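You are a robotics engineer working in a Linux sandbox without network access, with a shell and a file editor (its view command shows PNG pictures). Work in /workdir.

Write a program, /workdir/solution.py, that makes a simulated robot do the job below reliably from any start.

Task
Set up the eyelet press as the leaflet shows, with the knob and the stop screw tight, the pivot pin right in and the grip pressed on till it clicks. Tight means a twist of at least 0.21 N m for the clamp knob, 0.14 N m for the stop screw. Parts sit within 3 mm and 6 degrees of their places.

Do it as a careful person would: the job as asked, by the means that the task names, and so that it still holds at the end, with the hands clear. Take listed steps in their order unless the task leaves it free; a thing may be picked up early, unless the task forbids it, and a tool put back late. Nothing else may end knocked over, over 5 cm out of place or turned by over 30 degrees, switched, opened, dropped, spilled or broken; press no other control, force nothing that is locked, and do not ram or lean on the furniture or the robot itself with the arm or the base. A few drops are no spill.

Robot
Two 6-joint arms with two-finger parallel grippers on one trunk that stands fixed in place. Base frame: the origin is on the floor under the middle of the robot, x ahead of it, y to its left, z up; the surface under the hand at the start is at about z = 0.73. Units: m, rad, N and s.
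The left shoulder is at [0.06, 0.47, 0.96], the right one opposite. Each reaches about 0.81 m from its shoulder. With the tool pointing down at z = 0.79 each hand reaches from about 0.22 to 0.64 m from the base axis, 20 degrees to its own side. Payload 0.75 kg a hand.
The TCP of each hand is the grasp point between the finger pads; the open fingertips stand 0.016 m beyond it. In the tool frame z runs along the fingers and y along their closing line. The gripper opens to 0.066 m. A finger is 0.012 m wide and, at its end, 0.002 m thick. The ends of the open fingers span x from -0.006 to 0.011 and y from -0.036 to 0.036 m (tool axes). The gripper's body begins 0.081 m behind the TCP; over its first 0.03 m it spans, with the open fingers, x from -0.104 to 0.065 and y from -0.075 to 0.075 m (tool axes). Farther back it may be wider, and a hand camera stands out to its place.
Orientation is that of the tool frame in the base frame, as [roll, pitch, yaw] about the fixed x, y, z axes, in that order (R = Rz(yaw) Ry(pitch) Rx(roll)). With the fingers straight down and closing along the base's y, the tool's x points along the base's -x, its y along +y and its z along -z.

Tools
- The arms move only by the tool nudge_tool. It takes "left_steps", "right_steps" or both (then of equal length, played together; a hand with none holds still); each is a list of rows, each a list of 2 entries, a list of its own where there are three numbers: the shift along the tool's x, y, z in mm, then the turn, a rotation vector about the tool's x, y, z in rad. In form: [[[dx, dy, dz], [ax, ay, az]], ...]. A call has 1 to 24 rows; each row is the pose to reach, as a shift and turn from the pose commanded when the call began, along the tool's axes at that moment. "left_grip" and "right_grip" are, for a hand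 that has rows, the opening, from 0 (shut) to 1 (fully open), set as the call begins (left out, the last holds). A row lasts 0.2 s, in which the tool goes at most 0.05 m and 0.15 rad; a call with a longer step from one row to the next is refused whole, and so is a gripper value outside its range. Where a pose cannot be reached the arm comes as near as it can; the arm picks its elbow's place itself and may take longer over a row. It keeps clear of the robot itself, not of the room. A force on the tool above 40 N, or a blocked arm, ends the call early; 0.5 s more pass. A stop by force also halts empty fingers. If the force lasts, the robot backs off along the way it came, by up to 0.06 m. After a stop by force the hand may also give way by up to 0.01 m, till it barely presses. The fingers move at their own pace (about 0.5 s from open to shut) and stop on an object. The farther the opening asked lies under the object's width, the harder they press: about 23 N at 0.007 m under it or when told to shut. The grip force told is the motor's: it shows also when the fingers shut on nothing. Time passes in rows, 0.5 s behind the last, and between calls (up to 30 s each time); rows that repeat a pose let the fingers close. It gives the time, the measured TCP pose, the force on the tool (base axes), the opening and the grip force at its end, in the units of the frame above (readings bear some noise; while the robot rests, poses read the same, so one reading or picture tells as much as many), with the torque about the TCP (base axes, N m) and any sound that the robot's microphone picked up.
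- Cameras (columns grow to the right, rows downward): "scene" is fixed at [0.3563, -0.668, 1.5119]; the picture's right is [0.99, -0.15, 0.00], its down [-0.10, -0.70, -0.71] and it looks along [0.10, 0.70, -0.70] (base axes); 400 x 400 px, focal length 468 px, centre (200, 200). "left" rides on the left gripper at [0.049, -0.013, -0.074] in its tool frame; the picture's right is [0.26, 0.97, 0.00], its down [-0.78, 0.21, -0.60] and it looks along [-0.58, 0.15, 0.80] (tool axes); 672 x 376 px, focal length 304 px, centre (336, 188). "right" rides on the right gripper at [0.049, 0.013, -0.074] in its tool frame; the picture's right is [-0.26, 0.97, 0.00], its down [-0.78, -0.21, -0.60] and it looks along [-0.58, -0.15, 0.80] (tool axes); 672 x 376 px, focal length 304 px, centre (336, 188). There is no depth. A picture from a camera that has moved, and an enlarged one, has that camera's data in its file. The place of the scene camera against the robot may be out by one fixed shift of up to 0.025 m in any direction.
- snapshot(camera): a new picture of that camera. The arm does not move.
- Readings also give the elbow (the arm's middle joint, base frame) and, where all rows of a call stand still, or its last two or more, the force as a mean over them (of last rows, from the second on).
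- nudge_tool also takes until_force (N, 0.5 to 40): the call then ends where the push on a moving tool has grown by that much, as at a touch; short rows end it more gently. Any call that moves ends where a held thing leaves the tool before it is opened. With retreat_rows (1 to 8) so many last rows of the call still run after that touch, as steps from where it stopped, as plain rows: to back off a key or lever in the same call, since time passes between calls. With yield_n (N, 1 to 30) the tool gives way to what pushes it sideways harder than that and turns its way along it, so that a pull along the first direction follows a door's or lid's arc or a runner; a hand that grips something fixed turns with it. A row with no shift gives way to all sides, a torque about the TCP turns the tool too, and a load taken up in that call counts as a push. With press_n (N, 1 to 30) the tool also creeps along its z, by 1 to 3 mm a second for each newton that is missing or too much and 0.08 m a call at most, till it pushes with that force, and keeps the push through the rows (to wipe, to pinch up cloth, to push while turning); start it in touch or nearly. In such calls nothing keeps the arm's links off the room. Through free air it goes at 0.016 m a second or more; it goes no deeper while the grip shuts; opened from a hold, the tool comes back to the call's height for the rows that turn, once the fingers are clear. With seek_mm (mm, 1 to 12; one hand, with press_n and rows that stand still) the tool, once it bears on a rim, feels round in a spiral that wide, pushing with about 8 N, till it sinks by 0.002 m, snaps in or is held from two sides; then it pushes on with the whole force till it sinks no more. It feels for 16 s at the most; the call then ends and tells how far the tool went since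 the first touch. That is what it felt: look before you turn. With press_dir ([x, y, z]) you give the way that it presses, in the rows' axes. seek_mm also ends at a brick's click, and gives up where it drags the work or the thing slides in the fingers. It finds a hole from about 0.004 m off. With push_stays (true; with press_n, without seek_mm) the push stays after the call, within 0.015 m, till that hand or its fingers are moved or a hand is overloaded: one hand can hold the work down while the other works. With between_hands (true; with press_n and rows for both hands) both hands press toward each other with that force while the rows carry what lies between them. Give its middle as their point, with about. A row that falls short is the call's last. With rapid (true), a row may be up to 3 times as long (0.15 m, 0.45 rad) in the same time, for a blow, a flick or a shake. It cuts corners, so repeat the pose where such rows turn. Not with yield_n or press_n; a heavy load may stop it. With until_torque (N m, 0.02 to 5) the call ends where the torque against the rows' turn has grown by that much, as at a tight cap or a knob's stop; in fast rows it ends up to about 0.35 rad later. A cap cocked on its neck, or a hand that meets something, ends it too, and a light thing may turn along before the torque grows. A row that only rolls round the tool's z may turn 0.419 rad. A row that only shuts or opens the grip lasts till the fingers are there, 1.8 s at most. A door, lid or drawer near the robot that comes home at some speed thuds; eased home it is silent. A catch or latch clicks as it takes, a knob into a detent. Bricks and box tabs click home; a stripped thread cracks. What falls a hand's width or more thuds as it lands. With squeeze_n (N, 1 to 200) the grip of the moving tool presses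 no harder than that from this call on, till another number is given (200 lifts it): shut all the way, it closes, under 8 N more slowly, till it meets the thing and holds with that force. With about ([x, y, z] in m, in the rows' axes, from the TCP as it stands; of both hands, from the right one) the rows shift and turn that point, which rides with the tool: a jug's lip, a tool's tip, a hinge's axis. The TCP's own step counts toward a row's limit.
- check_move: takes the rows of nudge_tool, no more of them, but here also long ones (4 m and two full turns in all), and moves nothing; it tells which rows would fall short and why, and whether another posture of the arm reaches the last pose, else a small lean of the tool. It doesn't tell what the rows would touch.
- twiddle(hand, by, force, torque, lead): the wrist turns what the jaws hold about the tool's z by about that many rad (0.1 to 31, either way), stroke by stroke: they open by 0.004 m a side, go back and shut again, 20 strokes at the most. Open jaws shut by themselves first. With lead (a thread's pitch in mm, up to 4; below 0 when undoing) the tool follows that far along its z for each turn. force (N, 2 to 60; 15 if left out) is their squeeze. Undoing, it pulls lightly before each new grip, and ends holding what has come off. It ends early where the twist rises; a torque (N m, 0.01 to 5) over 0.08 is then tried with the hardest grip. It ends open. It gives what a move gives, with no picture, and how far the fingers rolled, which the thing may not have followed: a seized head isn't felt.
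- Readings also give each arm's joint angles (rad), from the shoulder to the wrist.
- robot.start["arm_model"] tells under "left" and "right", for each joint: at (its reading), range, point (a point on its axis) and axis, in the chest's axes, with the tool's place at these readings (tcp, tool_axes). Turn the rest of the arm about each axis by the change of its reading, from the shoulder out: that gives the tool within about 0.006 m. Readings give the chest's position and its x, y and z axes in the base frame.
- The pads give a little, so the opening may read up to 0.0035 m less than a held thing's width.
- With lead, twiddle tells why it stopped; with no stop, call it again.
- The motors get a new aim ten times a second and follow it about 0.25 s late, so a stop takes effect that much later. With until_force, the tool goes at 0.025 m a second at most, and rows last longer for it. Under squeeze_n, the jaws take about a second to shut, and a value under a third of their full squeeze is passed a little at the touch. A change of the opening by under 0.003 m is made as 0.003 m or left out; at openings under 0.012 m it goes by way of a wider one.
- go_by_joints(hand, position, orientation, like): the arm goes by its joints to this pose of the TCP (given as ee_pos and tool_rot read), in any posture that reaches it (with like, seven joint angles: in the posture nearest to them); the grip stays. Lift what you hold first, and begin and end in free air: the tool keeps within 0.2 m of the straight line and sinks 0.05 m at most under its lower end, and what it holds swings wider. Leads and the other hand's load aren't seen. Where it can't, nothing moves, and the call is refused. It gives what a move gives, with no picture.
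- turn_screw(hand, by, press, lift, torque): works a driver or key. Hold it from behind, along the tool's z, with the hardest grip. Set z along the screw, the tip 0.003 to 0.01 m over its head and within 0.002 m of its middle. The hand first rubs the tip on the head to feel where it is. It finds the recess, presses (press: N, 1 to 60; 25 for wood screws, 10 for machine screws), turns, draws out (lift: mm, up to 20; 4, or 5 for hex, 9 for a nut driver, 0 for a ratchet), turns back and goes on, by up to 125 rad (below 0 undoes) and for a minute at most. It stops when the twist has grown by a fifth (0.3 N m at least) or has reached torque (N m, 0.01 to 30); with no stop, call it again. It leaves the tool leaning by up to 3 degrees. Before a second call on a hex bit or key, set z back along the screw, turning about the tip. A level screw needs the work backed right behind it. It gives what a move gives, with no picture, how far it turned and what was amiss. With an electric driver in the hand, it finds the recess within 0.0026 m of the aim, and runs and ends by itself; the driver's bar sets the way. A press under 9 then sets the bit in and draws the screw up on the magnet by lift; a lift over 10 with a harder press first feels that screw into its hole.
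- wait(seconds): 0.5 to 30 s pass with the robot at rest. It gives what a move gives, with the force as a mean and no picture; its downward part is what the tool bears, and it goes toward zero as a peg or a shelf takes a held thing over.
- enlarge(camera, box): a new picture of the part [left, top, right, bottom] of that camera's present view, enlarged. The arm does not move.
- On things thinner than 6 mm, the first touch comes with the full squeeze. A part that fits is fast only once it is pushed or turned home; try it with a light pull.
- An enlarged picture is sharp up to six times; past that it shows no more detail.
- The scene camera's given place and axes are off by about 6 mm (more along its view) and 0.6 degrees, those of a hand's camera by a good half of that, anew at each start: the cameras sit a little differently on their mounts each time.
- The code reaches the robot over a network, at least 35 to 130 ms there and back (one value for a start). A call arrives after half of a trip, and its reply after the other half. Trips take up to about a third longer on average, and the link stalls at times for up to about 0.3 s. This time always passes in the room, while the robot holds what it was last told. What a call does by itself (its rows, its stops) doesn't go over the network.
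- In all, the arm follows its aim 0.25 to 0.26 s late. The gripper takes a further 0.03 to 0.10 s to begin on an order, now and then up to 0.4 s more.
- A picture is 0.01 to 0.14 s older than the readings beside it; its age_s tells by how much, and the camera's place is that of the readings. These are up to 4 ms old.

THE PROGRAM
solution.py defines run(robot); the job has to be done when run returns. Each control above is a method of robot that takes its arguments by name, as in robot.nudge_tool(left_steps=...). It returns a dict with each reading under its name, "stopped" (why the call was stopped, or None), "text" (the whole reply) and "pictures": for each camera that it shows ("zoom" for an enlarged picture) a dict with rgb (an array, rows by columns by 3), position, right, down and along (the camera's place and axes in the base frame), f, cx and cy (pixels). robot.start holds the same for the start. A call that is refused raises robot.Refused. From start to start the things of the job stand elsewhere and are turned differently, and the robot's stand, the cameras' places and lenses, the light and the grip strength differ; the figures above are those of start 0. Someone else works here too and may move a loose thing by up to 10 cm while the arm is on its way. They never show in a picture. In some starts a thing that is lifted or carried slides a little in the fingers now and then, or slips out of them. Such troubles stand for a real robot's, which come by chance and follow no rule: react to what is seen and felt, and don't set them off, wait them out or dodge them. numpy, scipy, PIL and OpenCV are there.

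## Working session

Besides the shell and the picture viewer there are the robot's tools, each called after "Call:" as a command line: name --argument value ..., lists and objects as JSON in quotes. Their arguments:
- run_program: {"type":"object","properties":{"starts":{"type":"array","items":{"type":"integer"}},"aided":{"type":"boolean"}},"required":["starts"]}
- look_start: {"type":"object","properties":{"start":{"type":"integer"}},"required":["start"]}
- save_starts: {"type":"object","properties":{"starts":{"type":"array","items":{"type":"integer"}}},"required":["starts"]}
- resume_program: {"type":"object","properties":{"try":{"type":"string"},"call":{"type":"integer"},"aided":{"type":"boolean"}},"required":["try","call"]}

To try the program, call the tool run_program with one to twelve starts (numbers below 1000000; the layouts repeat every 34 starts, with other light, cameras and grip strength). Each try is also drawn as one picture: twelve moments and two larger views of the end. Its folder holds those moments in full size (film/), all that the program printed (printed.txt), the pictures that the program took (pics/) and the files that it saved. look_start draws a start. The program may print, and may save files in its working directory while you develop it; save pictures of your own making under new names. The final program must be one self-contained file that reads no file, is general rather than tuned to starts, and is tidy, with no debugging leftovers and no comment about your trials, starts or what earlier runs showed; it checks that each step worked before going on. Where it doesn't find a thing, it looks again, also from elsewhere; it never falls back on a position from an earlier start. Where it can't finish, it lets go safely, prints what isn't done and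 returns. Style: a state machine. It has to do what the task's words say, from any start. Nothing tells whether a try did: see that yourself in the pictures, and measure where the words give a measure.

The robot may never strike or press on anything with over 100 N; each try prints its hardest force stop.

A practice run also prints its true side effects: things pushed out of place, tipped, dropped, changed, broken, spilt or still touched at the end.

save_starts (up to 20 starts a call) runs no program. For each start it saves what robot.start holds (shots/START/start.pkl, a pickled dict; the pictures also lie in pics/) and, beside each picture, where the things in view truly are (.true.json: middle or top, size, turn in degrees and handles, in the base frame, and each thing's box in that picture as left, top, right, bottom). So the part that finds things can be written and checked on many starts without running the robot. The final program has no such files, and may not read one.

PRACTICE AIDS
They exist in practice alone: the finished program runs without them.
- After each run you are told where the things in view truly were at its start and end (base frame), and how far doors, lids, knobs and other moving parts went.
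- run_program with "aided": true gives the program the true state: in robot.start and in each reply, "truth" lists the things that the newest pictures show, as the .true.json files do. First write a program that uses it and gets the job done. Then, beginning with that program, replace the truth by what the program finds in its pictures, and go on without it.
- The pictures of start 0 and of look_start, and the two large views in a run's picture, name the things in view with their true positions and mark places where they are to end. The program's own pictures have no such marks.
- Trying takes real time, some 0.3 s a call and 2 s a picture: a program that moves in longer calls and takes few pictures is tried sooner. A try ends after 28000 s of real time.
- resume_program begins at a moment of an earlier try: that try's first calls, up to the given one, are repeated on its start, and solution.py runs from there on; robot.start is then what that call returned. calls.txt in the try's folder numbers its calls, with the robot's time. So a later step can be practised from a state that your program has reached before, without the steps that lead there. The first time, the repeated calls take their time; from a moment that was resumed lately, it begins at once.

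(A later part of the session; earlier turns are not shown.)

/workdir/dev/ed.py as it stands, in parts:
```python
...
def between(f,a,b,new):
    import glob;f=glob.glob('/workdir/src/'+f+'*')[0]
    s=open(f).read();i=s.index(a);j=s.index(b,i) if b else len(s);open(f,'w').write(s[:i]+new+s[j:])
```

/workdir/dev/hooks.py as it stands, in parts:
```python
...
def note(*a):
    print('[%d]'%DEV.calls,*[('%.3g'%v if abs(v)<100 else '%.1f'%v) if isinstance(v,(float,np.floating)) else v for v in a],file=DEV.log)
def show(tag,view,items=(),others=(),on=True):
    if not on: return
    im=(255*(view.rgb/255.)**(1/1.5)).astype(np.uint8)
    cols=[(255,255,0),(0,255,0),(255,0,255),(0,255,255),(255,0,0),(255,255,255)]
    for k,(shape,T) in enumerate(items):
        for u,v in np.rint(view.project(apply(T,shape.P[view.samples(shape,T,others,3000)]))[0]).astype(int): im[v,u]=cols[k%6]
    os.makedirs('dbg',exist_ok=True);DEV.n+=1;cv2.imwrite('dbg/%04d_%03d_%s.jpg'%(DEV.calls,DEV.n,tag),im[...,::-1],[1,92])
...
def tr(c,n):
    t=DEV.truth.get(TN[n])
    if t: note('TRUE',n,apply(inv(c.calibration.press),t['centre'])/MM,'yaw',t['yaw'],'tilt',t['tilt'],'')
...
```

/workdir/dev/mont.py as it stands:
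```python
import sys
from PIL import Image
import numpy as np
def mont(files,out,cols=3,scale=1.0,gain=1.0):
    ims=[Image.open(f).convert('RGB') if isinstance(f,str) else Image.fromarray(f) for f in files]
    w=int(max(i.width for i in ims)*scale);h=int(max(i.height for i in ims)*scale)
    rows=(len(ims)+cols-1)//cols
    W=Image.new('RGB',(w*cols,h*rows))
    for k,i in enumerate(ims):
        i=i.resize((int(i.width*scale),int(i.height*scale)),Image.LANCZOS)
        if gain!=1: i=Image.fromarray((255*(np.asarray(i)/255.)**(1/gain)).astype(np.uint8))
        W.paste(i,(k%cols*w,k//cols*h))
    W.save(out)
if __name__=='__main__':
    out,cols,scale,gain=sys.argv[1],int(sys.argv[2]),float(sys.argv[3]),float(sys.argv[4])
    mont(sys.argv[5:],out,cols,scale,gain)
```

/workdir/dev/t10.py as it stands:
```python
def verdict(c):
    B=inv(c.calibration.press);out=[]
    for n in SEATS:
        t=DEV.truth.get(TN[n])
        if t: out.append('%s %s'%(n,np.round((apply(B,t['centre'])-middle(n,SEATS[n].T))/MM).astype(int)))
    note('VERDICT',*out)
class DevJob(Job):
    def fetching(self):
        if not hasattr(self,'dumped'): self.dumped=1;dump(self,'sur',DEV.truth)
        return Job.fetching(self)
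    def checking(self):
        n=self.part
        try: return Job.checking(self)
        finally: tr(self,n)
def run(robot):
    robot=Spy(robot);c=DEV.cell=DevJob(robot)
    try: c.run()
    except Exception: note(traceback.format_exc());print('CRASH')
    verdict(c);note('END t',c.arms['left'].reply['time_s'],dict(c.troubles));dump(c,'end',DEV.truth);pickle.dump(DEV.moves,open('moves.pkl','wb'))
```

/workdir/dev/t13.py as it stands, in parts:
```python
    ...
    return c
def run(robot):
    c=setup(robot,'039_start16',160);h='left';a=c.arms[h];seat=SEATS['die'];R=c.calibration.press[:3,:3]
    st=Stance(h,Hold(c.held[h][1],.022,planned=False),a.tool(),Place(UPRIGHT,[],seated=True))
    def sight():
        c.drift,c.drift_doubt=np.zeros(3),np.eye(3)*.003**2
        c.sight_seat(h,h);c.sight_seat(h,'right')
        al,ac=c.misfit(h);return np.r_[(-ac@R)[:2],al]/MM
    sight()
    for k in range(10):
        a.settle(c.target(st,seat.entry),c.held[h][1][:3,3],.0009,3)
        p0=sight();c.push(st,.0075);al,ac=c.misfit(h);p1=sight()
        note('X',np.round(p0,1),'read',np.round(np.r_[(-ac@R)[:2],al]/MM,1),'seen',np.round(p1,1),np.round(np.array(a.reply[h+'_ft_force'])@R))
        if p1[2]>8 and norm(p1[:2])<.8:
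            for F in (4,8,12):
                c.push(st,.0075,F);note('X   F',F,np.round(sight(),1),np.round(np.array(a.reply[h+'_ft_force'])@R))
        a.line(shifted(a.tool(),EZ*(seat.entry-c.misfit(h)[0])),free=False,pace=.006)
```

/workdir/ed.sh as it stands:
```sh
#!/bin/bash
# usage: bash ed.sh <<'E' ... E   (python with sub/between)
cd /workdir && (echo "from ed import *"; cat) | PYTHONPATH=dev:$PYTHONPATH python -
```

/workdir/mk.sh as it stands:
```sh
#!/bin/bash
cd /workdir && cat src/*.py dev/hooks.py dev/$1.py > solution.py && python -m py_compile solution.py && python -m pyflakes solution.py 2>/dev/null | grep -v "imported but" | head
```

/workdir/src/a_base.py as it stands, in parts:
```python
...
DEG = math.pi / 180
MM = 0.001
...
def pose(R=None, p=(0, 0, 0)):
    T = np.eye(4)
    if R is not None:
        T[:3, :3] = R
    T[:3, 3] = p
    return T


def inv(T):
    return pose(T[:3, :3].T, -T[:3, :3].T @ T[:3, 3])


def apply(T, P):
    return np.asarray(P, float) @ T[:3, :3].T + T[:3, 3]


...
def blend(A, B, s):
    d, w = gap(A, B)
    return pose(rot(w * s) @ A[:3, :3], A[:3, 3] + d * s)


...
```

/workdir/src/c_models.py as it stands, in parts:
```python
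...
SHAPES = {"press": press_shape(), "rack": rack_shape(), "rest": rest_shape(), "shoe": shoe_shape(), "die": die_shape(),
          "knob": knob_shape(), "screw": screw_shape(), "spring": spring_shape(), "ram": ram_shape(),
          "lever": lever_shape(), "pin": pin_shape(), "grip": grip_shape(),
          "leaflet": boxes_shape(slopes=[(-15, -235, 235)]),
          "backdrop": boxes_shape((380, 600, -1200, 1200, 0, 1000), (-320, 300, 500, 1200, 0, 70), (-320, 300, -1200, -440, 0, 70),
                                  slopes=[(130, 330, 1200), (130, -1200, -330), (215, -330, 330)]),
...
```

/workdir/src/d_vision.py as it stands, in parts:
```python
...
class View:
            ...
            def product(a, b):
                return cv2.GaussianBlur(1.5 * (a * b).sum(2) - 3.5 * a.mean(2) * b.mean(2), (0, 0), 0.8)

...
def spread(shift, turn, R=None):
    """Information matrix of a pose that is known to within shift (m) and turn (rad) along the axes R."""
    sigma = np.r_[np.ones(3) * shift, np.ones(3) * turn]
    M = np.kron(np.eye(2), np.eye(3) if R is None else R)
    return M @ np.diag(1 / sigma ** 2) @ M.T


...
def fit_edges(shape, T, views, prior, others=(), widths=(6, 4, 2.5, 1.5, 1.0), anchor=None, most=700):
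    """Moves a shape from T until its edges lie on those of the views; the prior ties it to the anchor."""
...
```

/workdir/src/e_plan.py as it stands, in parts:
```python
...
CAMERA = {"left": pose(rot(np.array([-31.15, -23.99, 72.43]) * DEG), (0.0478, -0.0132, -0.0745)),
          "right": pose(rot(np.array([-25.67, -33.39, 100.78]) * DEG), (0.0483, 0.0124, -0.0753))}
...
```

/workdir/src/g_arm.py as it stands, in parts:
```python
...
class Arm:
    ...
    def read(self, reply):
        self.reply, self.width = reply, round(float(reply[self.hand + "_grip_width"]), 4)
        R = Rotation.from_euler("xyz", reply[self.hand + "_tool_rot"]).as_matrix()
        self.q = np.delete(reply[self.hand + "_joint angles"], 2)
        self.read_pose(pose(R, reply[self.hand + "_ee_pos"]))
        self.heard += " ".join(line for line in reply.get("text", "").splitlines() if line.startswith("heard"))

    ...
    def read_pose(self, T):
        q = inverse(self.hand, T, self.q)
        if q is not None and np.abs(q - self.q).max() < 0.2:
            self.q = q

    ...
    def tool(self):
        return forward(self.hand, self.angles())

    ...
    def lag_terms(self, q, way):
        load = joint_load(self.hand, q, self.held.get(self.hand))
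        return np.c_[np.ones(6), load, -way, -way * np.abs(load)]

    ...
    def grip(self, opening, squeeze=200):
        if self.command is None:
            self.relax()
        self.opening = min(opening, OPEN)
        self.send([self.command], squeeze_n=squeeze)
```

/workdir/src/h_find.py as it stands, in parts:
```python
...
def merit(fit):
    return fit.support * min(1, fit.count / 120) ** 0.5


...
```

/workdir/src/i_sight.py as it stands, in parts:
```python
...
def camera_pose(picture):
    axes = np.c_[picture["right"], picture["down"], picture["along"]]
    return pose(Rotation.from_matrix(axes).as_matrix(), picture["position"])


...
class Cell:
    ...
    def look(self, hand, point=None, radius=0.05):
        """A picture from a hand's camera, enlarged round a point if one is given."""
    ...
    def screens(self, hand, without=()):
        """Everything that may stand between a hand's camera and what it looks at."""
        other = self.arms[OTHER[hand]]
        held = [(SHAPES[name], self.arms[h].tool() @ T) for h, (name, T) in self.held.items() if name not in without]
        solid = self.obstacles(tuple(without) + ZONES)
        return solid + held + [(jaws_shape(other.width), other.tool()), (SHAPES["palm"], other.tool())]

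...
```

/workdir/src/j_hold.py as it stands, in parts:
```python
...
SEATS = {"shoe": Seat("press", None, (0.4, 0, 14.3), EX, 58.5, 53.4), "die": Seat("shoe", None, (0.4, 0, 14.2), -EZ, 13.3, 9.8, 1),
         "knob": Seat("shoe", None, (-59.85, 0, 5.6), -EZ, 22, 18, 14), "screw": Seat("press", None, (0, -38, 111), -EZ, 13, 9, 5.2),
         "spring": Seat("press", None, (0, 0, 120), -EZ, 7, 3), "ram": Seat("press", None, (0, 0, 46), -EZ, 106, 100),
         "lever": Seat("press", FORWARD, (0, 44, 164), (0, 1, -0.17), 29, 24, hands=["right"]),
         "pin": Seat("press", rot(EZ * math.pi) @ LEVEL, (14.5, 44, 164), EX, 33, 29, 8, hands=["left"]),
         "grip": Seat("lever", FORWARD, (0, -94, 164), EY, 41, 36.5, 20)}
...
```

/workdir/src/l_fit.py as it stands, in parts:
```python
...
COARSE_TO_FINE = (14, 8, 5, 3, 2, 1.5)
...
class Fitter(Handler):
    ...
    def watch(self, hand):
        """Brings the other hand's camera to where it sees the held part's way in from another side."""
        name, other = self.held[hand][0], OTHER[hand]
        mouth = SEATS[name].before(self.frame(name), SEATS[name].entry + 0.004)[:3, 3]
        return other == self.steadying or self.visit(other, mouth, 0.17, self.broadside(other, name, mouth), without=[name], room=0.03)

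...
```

```bash
cd /workdir && bash ed.sh <<'E'
sub('g_','''        self.q = np.delete(robot.start[hand + "_joint angles"], 2)
        self.read(robot.start)
        self.aim = self.q
''','''        self.read(robot.start)
        self.aim, self.stated_mount, self.looks = self.q, CAMERA[hand], 0
''')
sub('g_','''        self.q = np.delete(reply[self.hand + "_joint angles"], 2)
        self.read_pose(pose(R, reply[self.hand + "_ee_pos"]))
''','''        self.q, self.stated = np.delete(reply[self.hand + "_joint angles"], 2), pose(R, reply[self.hand + "_ee_pos"])
        self.read_pose(self.stated)
''')
sub('g_','''    def angles(self):''','''    def read_camera(self, picture):
        """Takes a later reading of the arm from the camera's pose that is stated with a picture."""
        axes = np.c_[picture["right"], picture["down"], picture["along"]]
        camera, self.looks = pose(Rotation.from_matrix(axes).as_matrix(), picture["position"]), self.looks + 1
        self.stated_mount = blend(self.stated_mount, inv(self.stated) @ camera, 1 / self.looks)
        self.read_pose(camera @ inv(self.stated_mount))

    def angles(self):''')
between('i_','def camera_pose','def nearer_hand','')
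sub('i_','arm.read_pose(camera_pose(picture) @ inv(CAMERA[hand]))','arm.read_camera(picture)')
sub('i_','''[pose(None, d) for d in itertools.product(np.arange(-10, 11, 2) * MM, repeat=3)]''','''[pose(None, np.array(d) * MM) for d in itertools.product(range(-10, 11, 2), range(-10, 11, 2), range(-14, 15, 2))]''')
E
grep -n camera_pose src/*.py
grep -nE "MOVED|STATE|TROUBLE|centre|seated|TRUE|step|PLAN|inspect" runs/039_start15/log.txt | sed "s/  */ /g; s/\[ /[/g" | awk -F'[][]' '$2>165&&$2<254' | grep -v "choosing\|fetching\|recover" | cut -d: -f2- | cut -c1-110 | head -32; grep -nE "MOVED|centre|step" runs/039_start5/log.txt | sed "s/  */ /g; s/\[ /[/g" | awk -F'[][]' '$2>205&&$2<357' | cut -d: -f2- | cut -c1-110 | head
```

```text
[169] seated shoe 0.814 437 [-0.37 -0.05 -0.03] [-0.25 0.1 0. ] 0.847
[169] seated die 0.723 421 [-0.12 -0.38 0.83] [0.26 -0.27 0. ] 0.884
[169] TRUE die [-4.92 -0.11 25.84] yaw -59 tilt 0 
[169] PLAN knob l c6.1+2.9 t43 | l c0.3+2.9 t50
[182] inspect knob 0.783 227 [-0.45 0.04 -0.5 ] [-0.13 -0.32 -0.15] 26.4
[182] PLAN knob l c0.4+0.0 t50
[182] STATE inserting knob
[187] inspect knob 0.784 222 [0.18 0.05 2.93] [-0.02 2.26 -0.05] 26.4
[189] inspect knob 0.794 224 [-0.05 0.03 -0.02] [-0.05 -0.16 -0.06] 26.4
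[191] step 13.5 0 13.5 [0.1 1.6 -0.01]
[192] step 12 0 11.3 [0.49 -0.12 -0. ]
[193] centre 0.662 [-0.19 0.61 0. ] 11.2
[195] centre 0.662 [-0.18 0.71 0. ] 11.2
[197] centre 0.664 [-0.21 0.61 0. ] 11.2
[199] centre 0.685 [-0.04 0.15 0. ] 11.3
[199] STATE releasing knob
[201] MOVED shoe by [-4.12 -0.06 0. ] tilt 0 0 since 200
[201] MOVED die by [52.18 -128.24 -15. ] tilt 0 60 since 200
[201] MOVED knob by [189.16 -60.65 -13. ] tilt 1 2 since 200
[202] MOVED die by [-32.01 -0.73 0. ] tilt 60 60 since 201
[202] MOVED knob by [59.9 -46.87 -13. ] tilt 2 67 since 201
[202] STATE checking knob
[206] seated shoe 0.801 517 [-4.3 0.16 -0.2 ] [-0.09 0.05 0. ] 0.831
[206] seated knob 0.259 471 [0.26 0.19 6.81] [-0.73 -0.92 0. ] 0.497
[212] seated shoe 0.84 489 [-4.56 -0.02 -0.03] [0.05 -0.11 0. ] 0.792
[212] seated knob 0.277 486 [-0.19 0.46 3. ] [-0.15 -1.32 -0. ] 0.419
[218] seated shoe 0.807 557 [-4.72 0.18 -0.02] [-0.02 0.02 0. ] 0.791
[218] seated knob 0.219 422 [0.03 0.19 -1.02] [0.75 -0.16 -0. ] 0.428
[218] TRUE knob [184.7 -108.38 10. ] yaw -21 tilt 67 
[218] TROUBLE the knob is not in its seat 
[218] STATE checking shoe
[222] seated shoe 0.866 398 [-4.6 0.02 -0.19] [-0.04 0.04 0. ] 0.655
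[209] step 13.5 0 11.9 [-0.74 0.92 0. ]
[210] step 12 0 10.4 [-0.78 -0.01 0. ]
[211] centre 0.81 [0.71 0.22 0. ] 10.8
[213] centre 0.759 [0.11 0.62 0. ] 11
[215] centre 0.785 [0.84 0.06 0. ] 11
[217] centre 0.795 [0.87 0.03 0. ] 10.4
[219] centre 0.793 [-0.13 0.85 0. ] 10.6
[221] centre 0.768 [0.34 0.35 0. ] 11
[223] centre 0.816 [-0.18 -0.55 0. ] 10.8
[225] centre 0.812 [-0.8 0.66 0. ] 8.81
```

```bash
cd /workdir && grep -v inspect runs/036_start9/log.txt | sed 's/  */ /g; s/^\[[0-9]*\] //; s/\[ /[/g; s/ kt / k/; s/ nose.*//' | awk '{printf "%s%s", ($1=="AIM"?"\n":" | "), $0}' | sed 's/ die -\?[0-9.]* 0//g' | cut -c1-330; echo; grep -h "seated knob" runs/03[5789]*/log.txt | awk '$4>0.54' | sed 's/  */ /g; s/\[ /[/g' | awk '{print $8}' | tr -d ']' | awk '$1>2' | tr '\n' ' '; echo;  grep -nE "MOVED|centre|step" runs/039_start5/log.txt | sed "s/  */ /g; s/\[ /[/g" | awk -F'[][]' '$2>223&&$2<357' | cut -d: -f2- | cut -c1-110 | head
```

```text
 | start [0.1 0.7 13.2] k0 | SHOE hole [-0.49 1.16]
AIM 0 0 [-0.9 0.8 11.6] k1 | SHOE hole [-0.36 1.12] | d10 [-0.7 0.8 10.6] k1 | d9.3 [-0.6 0.9 9.8] k1 | d8.6 [-0.8 0.9 9. ] k1 | d7.9 [-0.8 0.9 9. ] k1 | d7 [-1.2 0.2 7.7] k0 | d5 [-1. -0. 7.7] k0 | SHOE hole [0.35 -0.09]
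AIM -1.2 0 [-1.4 0.6 11.8] k0 | SHOE hole [-0.04 0.1 ] | d10 [-1.5 0.5 9.4] k3 | d9.3 [-1.5 0.6 9. ] k3 | d8.6 [-1.7 0.8 8.7] k3 | d7.9 [-1.7 0.8 8.6] k3 | d7 [-1.7 0.8 8.3] k3 | d5 [-1.6 0.3 8.3] k2 | SHOE hole [0.24 0.11]
AIM 0 1 [-1.1 1.3 11.2] k2 | SHOE hole [-0.11 0.15] | d10 [-1.4 0.8 9.6] k3 | d9.3 [-1.4 0.8 9.6] k3 | d8.6 [-1.4 0.9 9.3] k3 | d7.9 [-1.4 1. 9.1] k3 | d7 [-1.6 1.2 8.5] k3 | d5 [-1.1 0.6 8.4] k3 | SHOE hole [-0.09 0.35]
AIM 0 -1 [-1. 0.1 10.9] k2 | SHOE hole [0.22 -0.25] | d10 [-1.4 0.2 8.4] k0 | d9.3 [-1.4 0.2 8.4] k0 | d8.6 [-1.4 0.2 8.4] k0 | d7.9 [-1.4 0.2 8.4] k0 | d7 [-1.4 0.2 8.3] k0 | d5 [-1.1 -0.2 8.2] k0 | SHOE hole [0. 0.12]
AIM -2 0 [-1.8 0.7 12.4] k1 | SHOE hole [-0.63 0.73] | d10 [-1.9 1.3 10.2] k0 | d9.3 [-1.9 1.3 10.2] k0 | d8.6 [-1.9 1.3 10.2] k0 | d7.9 [-1.9 1.2 10.2] k0 | MOVED die by [31.05 3.56 32. ] tilt 0 119 since 314 | d7 [-1.7 1. 8.8] die 130.0 119 k1 | MOVED die by [31.07 4.56 -40. ] tilt 119 129 since 315 | MOVED die by [24.04 2.66 

6.29 6.54 6.49 6.59 6.44 6.39 5.72 6.63 6.43 6.44 6.43 6.1 6.51 6.47 6.39 6.55 6.56 6.54 
[225] centre 0.812 [-0.8 0.66 0. ] 8.81
[227] centre 0.804 [-0.58 0.23 0. ] 9.93
[229] centre 0.817 [-1. -0.5 0. ] 10.7
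[230] MOVED die by [5.28 -1.04 6. ] tilt 0 33 since 229
[231] centre 0.823 [0.23 0.68 0. ] 7.9
[233] centre 0.78 [-0.45 1.31 0. ] 7.95
```

```bash
cd /workdir && python - <<'E'
s=open('/workdir/dev/t13.py').read()
setup=s[:s.index('def run')]
open('/workdir/dev/hooks.py','a').write(setup)
open('/workdir/dev/t13.py','w').write('''
def run(robot):
    c=setup(robot,'039_start15',200);h='left';a=c.arms[h];seat=SEATS['knob'];P=c.calibration.press;R=P[:3,:3]
    a.command=a.q-(a.lag_terms(a.q,np.zeros(6))*a.lag).sum(1)
    c.things['shoe']=P@SEATS['shoe'].T;c.things['die']=P@SEATS['die'].T;c.things.pop('knob',None)
    c.watch(h)
    for eye in (h,'right'):
        v=[c.look(eye),c.look(eye,apply(P,(-.045,0,.025)),.05)]
        F=fit_edges(SHAPES['press'],P,v[1:],spread(.002,.005),c.screens(eye,['press']),COARSE_TO_FINE[1:])
        S=fit_edges(SHAPES['shoe'],F.T@SEATS['shoe'].T,v[1:],spread((.003,.001,.0002),(.002,.002,.02),R),c.screens(eye,['shoe']),COARSE_TO_FINE[1:])
        K=fit_edges(SHAPES['knob'],a.tool()@c.held[h][1],v[1:],spread(.002,.03),c.screens(eye,['knob']),COARSE_TO_FINE[1:])
        show('all',v[1],[(SHAPES['press'],F.T),(SHAPES['shoe'],S.T),(SHAPES['knob'],K.T)],c.screens(eye))
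        note('X',eye,'hole',(apply(inv(F.T)@S.T,(-.06,0,0))-seat.T[:3,3])/MM,merit(S),'knob',((inv(F.T)@K.T)[:3,3]-seat.T[:3,3])/MM,(inv(F.T)@K.T)[:3,2]/DEG,merit(K))
    a.grip(.047);c.look(h);tr(c,'knob');tr(c,'die')
''')
E
./mk.sh t13
```

```text
(no output)
```

Call:
resume_program --try "039_start15" --call 200 --aided true

```text
start 15: the program ran to its end; ended at 474 s after 8 calls; force stops 0; side effects: ep knob on the floor; picture: runs/042_start15/film.png
truly, at the start (base frame, m): die shoe middle [0.499, 0.147, 0.735], turned -52.0 degrees; eyelet die middle [0.391, 0.29, 0.742], turned 137.0 degrees; return spring middle [0.363, 0.343, 0.743], turned 173.0 degrees; press ram middle [0.396, 0.483, 0.797], turned -88.0 degrees; press lever middle [0.371, -0.061, 0.762], turned 170.0 degrees; pivot pin middle [0.281, -0.042, 0.755], turned -65.0 degrees; clamp knob middle [0.437, 0.433, 0.744], turned 37.0 degrees; stop screw middle [0.308, 0.28, 0.741], turned -25.0 degrees; lever grip middle [0.329, -0.136, 0.759], turned -65.0 degrees; lever rest middle [0.337, -0.082, 0.742], turned -65.0 degrees; tooling rack middle [0.335, 0.452, 0.752], turned -88.0 degrees
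truly, at the end (base frame, m): die shoe middle [0.35, 0.151, 0.752], turned -74.0 degrees; eyelet die middle [0.272, 0.232, 0.742], turned -81.0 degrees; return spring middle [0.363, 0.343, 0.743], turned 173.0 degrees; press ram middle [0.396, 0.482, 0.797], turned -88.0 degrees; press lever middle [0.371, -0.061, 0.762], turned 170.0 degrees; pivot pin middle [0.281, -0.042, 0.755], turned -65.0 degrees; clamp knob middle [0.137, 0.284, 0.744], turned 154.0 degrees; stop screw middle [0.308, 0.28, 0.741], turned -25.0 degrees; lever grip middle [0.329, -0.136, 0.759], turned -65.0 degrees; lever rest middle [0.337, -0.082, 0.742], turned -65.0 degrees; eyelet press leaflet middle [0.698, 0.128, 0.863], turned -75.0 degrees; tooling rack middle [0.335, 0.452, 0.752], turned -88.0 degrees; board cover middle [0.469, -0.414, 0.743], turned 13.0 degrees
```

```bash
cd /workdir && d=$(ls -d runs/041*); echo $d; sed 's/  */ /g' $d/log.txt; tail -3 $d/printed.txt; rm -f pics/m*.png; python dev/mont.py pics/m1.png 2 1 1 $d/dbg/*all*
```

```text
ls: cannot access 'runs/041*': No such file or directory
sed: can't read /log.txt: No such file or directory
tail: cannot open '/printed.txt' for reading: No such file or directory
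Traceback (most recent call last):
  File "/workdir/dev/mont.py", line 16, in <module>
    mont(sys.argv[5:],out,cols,scale,gain)
    ~~~~^^^^^^^^^^^^^^^^^^^^^^^^^^^^^^^^^^
  File "/workdir/dev/mont.py", line 5, in mont
    ims=[Image.open(f).convert('RGB') if isinstance(f,str) else Image.fromarray(f) for f in files]
         ~~~~~~~~~~^^^
FileNotFoundError: [Errno 2] No such file or directory: '/dbg/*all*'
```

View /workdir/pics/m1.png

```text
The path /workdir/pics/m1.png does not exist. Please provide a valid path.
```

```bash
cd /workdir && wc -l src/*.py dev/hooks.py dev/t10.py dev/t13.py && ls -d runs/* | tail -3 && cat mk.sh ed.sh
```

```text
   149 src/a_base.py
   120 src/b_shape.py
   233 src/c_models.py
   228 src/d_vision.py
   180 src/e_plan.py
    88 src/f_calib.py
   176 src/g_arm.py
   200 src/h_find.py
   394 src/i_sight.py
   227 src/j_hold.py
   257 src/k_work.py
   196 src/l_fit.py
   112 src/m_secure.py
   231 src/n_job.py
    74 dev/hooks.py
    19 dev/t10.py
    14 dev/t13.py
  2898 total
runs/039_start7
runs/040_start16
runs/042_start15
#!/bin/bash
cd /workdir && cat src/*.py dev/hooks.py dev/$1.py > solution.py && python -m py_compile solution.py && python -m pyflakes solution.py 2>/dev/null | grep -v "imported but" | head
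#!/bin/bash
# usage: bash ed.sh <<'E' ... E   (python with sub/between)
cd /workdir && (echo "from ed import *"; cat) | PYTHONPATH=dev:$PYTHONPATH python -
```

```bash
cd /workdir && cat dev/t13.py && cut -c1-220 runs/042_start15/log.txt | tail -70; ls runs/042_start15/dbg | head -50
```

```text
def run(robot):
    c=setup(robot,'039_start15',200);h='left';a=c.arms[h];seat=SEATS['knob'];P=c.calibration.press;R=P[:3,:3]
    a.command=a.q-(a.lag_terms(a.q,np.zeros(6))*a.lag).sum(1)
    c.things['shoe']=P@SEATS['shoe'].T;c.things['die']=P@SEATS['die'].T;c.things.pop('knob',None)
    c.watch(h)
    for eye in (h,'right'):
        v=[c.look(eye),c.look(eye,apply(P,(-.045,0,.025)),.05)]
        F=fit_edges(SHAPES['press'],P,v[1:],spread(.002,.005),c.screens(eye,['press']),COARSE_TO_FINE[1:])
        S=fit_edges(SHAPES['shoe'],F.T@SEATS['shoe'].T,v[1:],spread((.003,.001,.0002),(.002,.002,.02),R),c.screens(eye,['shoe']),COARSE_TO_FINE[1:])
        K=fit_edges(SHAPES['knob'],a.tool()@c.held[h][1],v[1:],spread(.002,.03),c.screens(eye,['knob']),COARSE_TO_FINE[1:])
        show('all',v[1],[(SHAPES['press'],F.T),(SHAPES['shoe'],S.T),(SHAPES['knob'],K.T)],c.screens(eye))
        note('X',eye,'hole',(apply(inv(F.T)@S.T,(-.06,0,0))-seat.T[:3,3])/MM,merit(S),'knob',((inv(F.T)@K.T)[:3,3]-seat.T[:3,3])/MM,(inv(F.T)@K.T)[:3,2]/DEG,merit(K))
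    a.grip(.047);c.look(h);tr(c,'knob');tr(c,'die')
[204] X left hole [-0.    0.13  8.74] 0.687 knob [ 0.92 -1.03 11.14] [ 0.09 -0.04 57.3 ] 0.773
[206] X right hole [ 0.42 -0.15  8.66] 0.834 knob [ 0.63 -1.47 11.36] [ 0.96 -0.28 57.29] 0.792
[207] MOVED shoe by [-2.63 -2.47  3.  ] tilt 0 12 since 206
[207] MOVED die by [-73.3   95.14 -13.  ] tilt 0 15 since 206
[208] MOVED die by [-14.54  -0.71  -2.  ] tilt 15 73 since 207
[208] TRUE knob [-207.74  167.8    14.09] yaw 154.0 tilt 90 
[208] TRUE die [-92.56  93.69  11.09] yaw -43 tilt 73 
0204_001_all.jpg
0206_002_all.jpg
```

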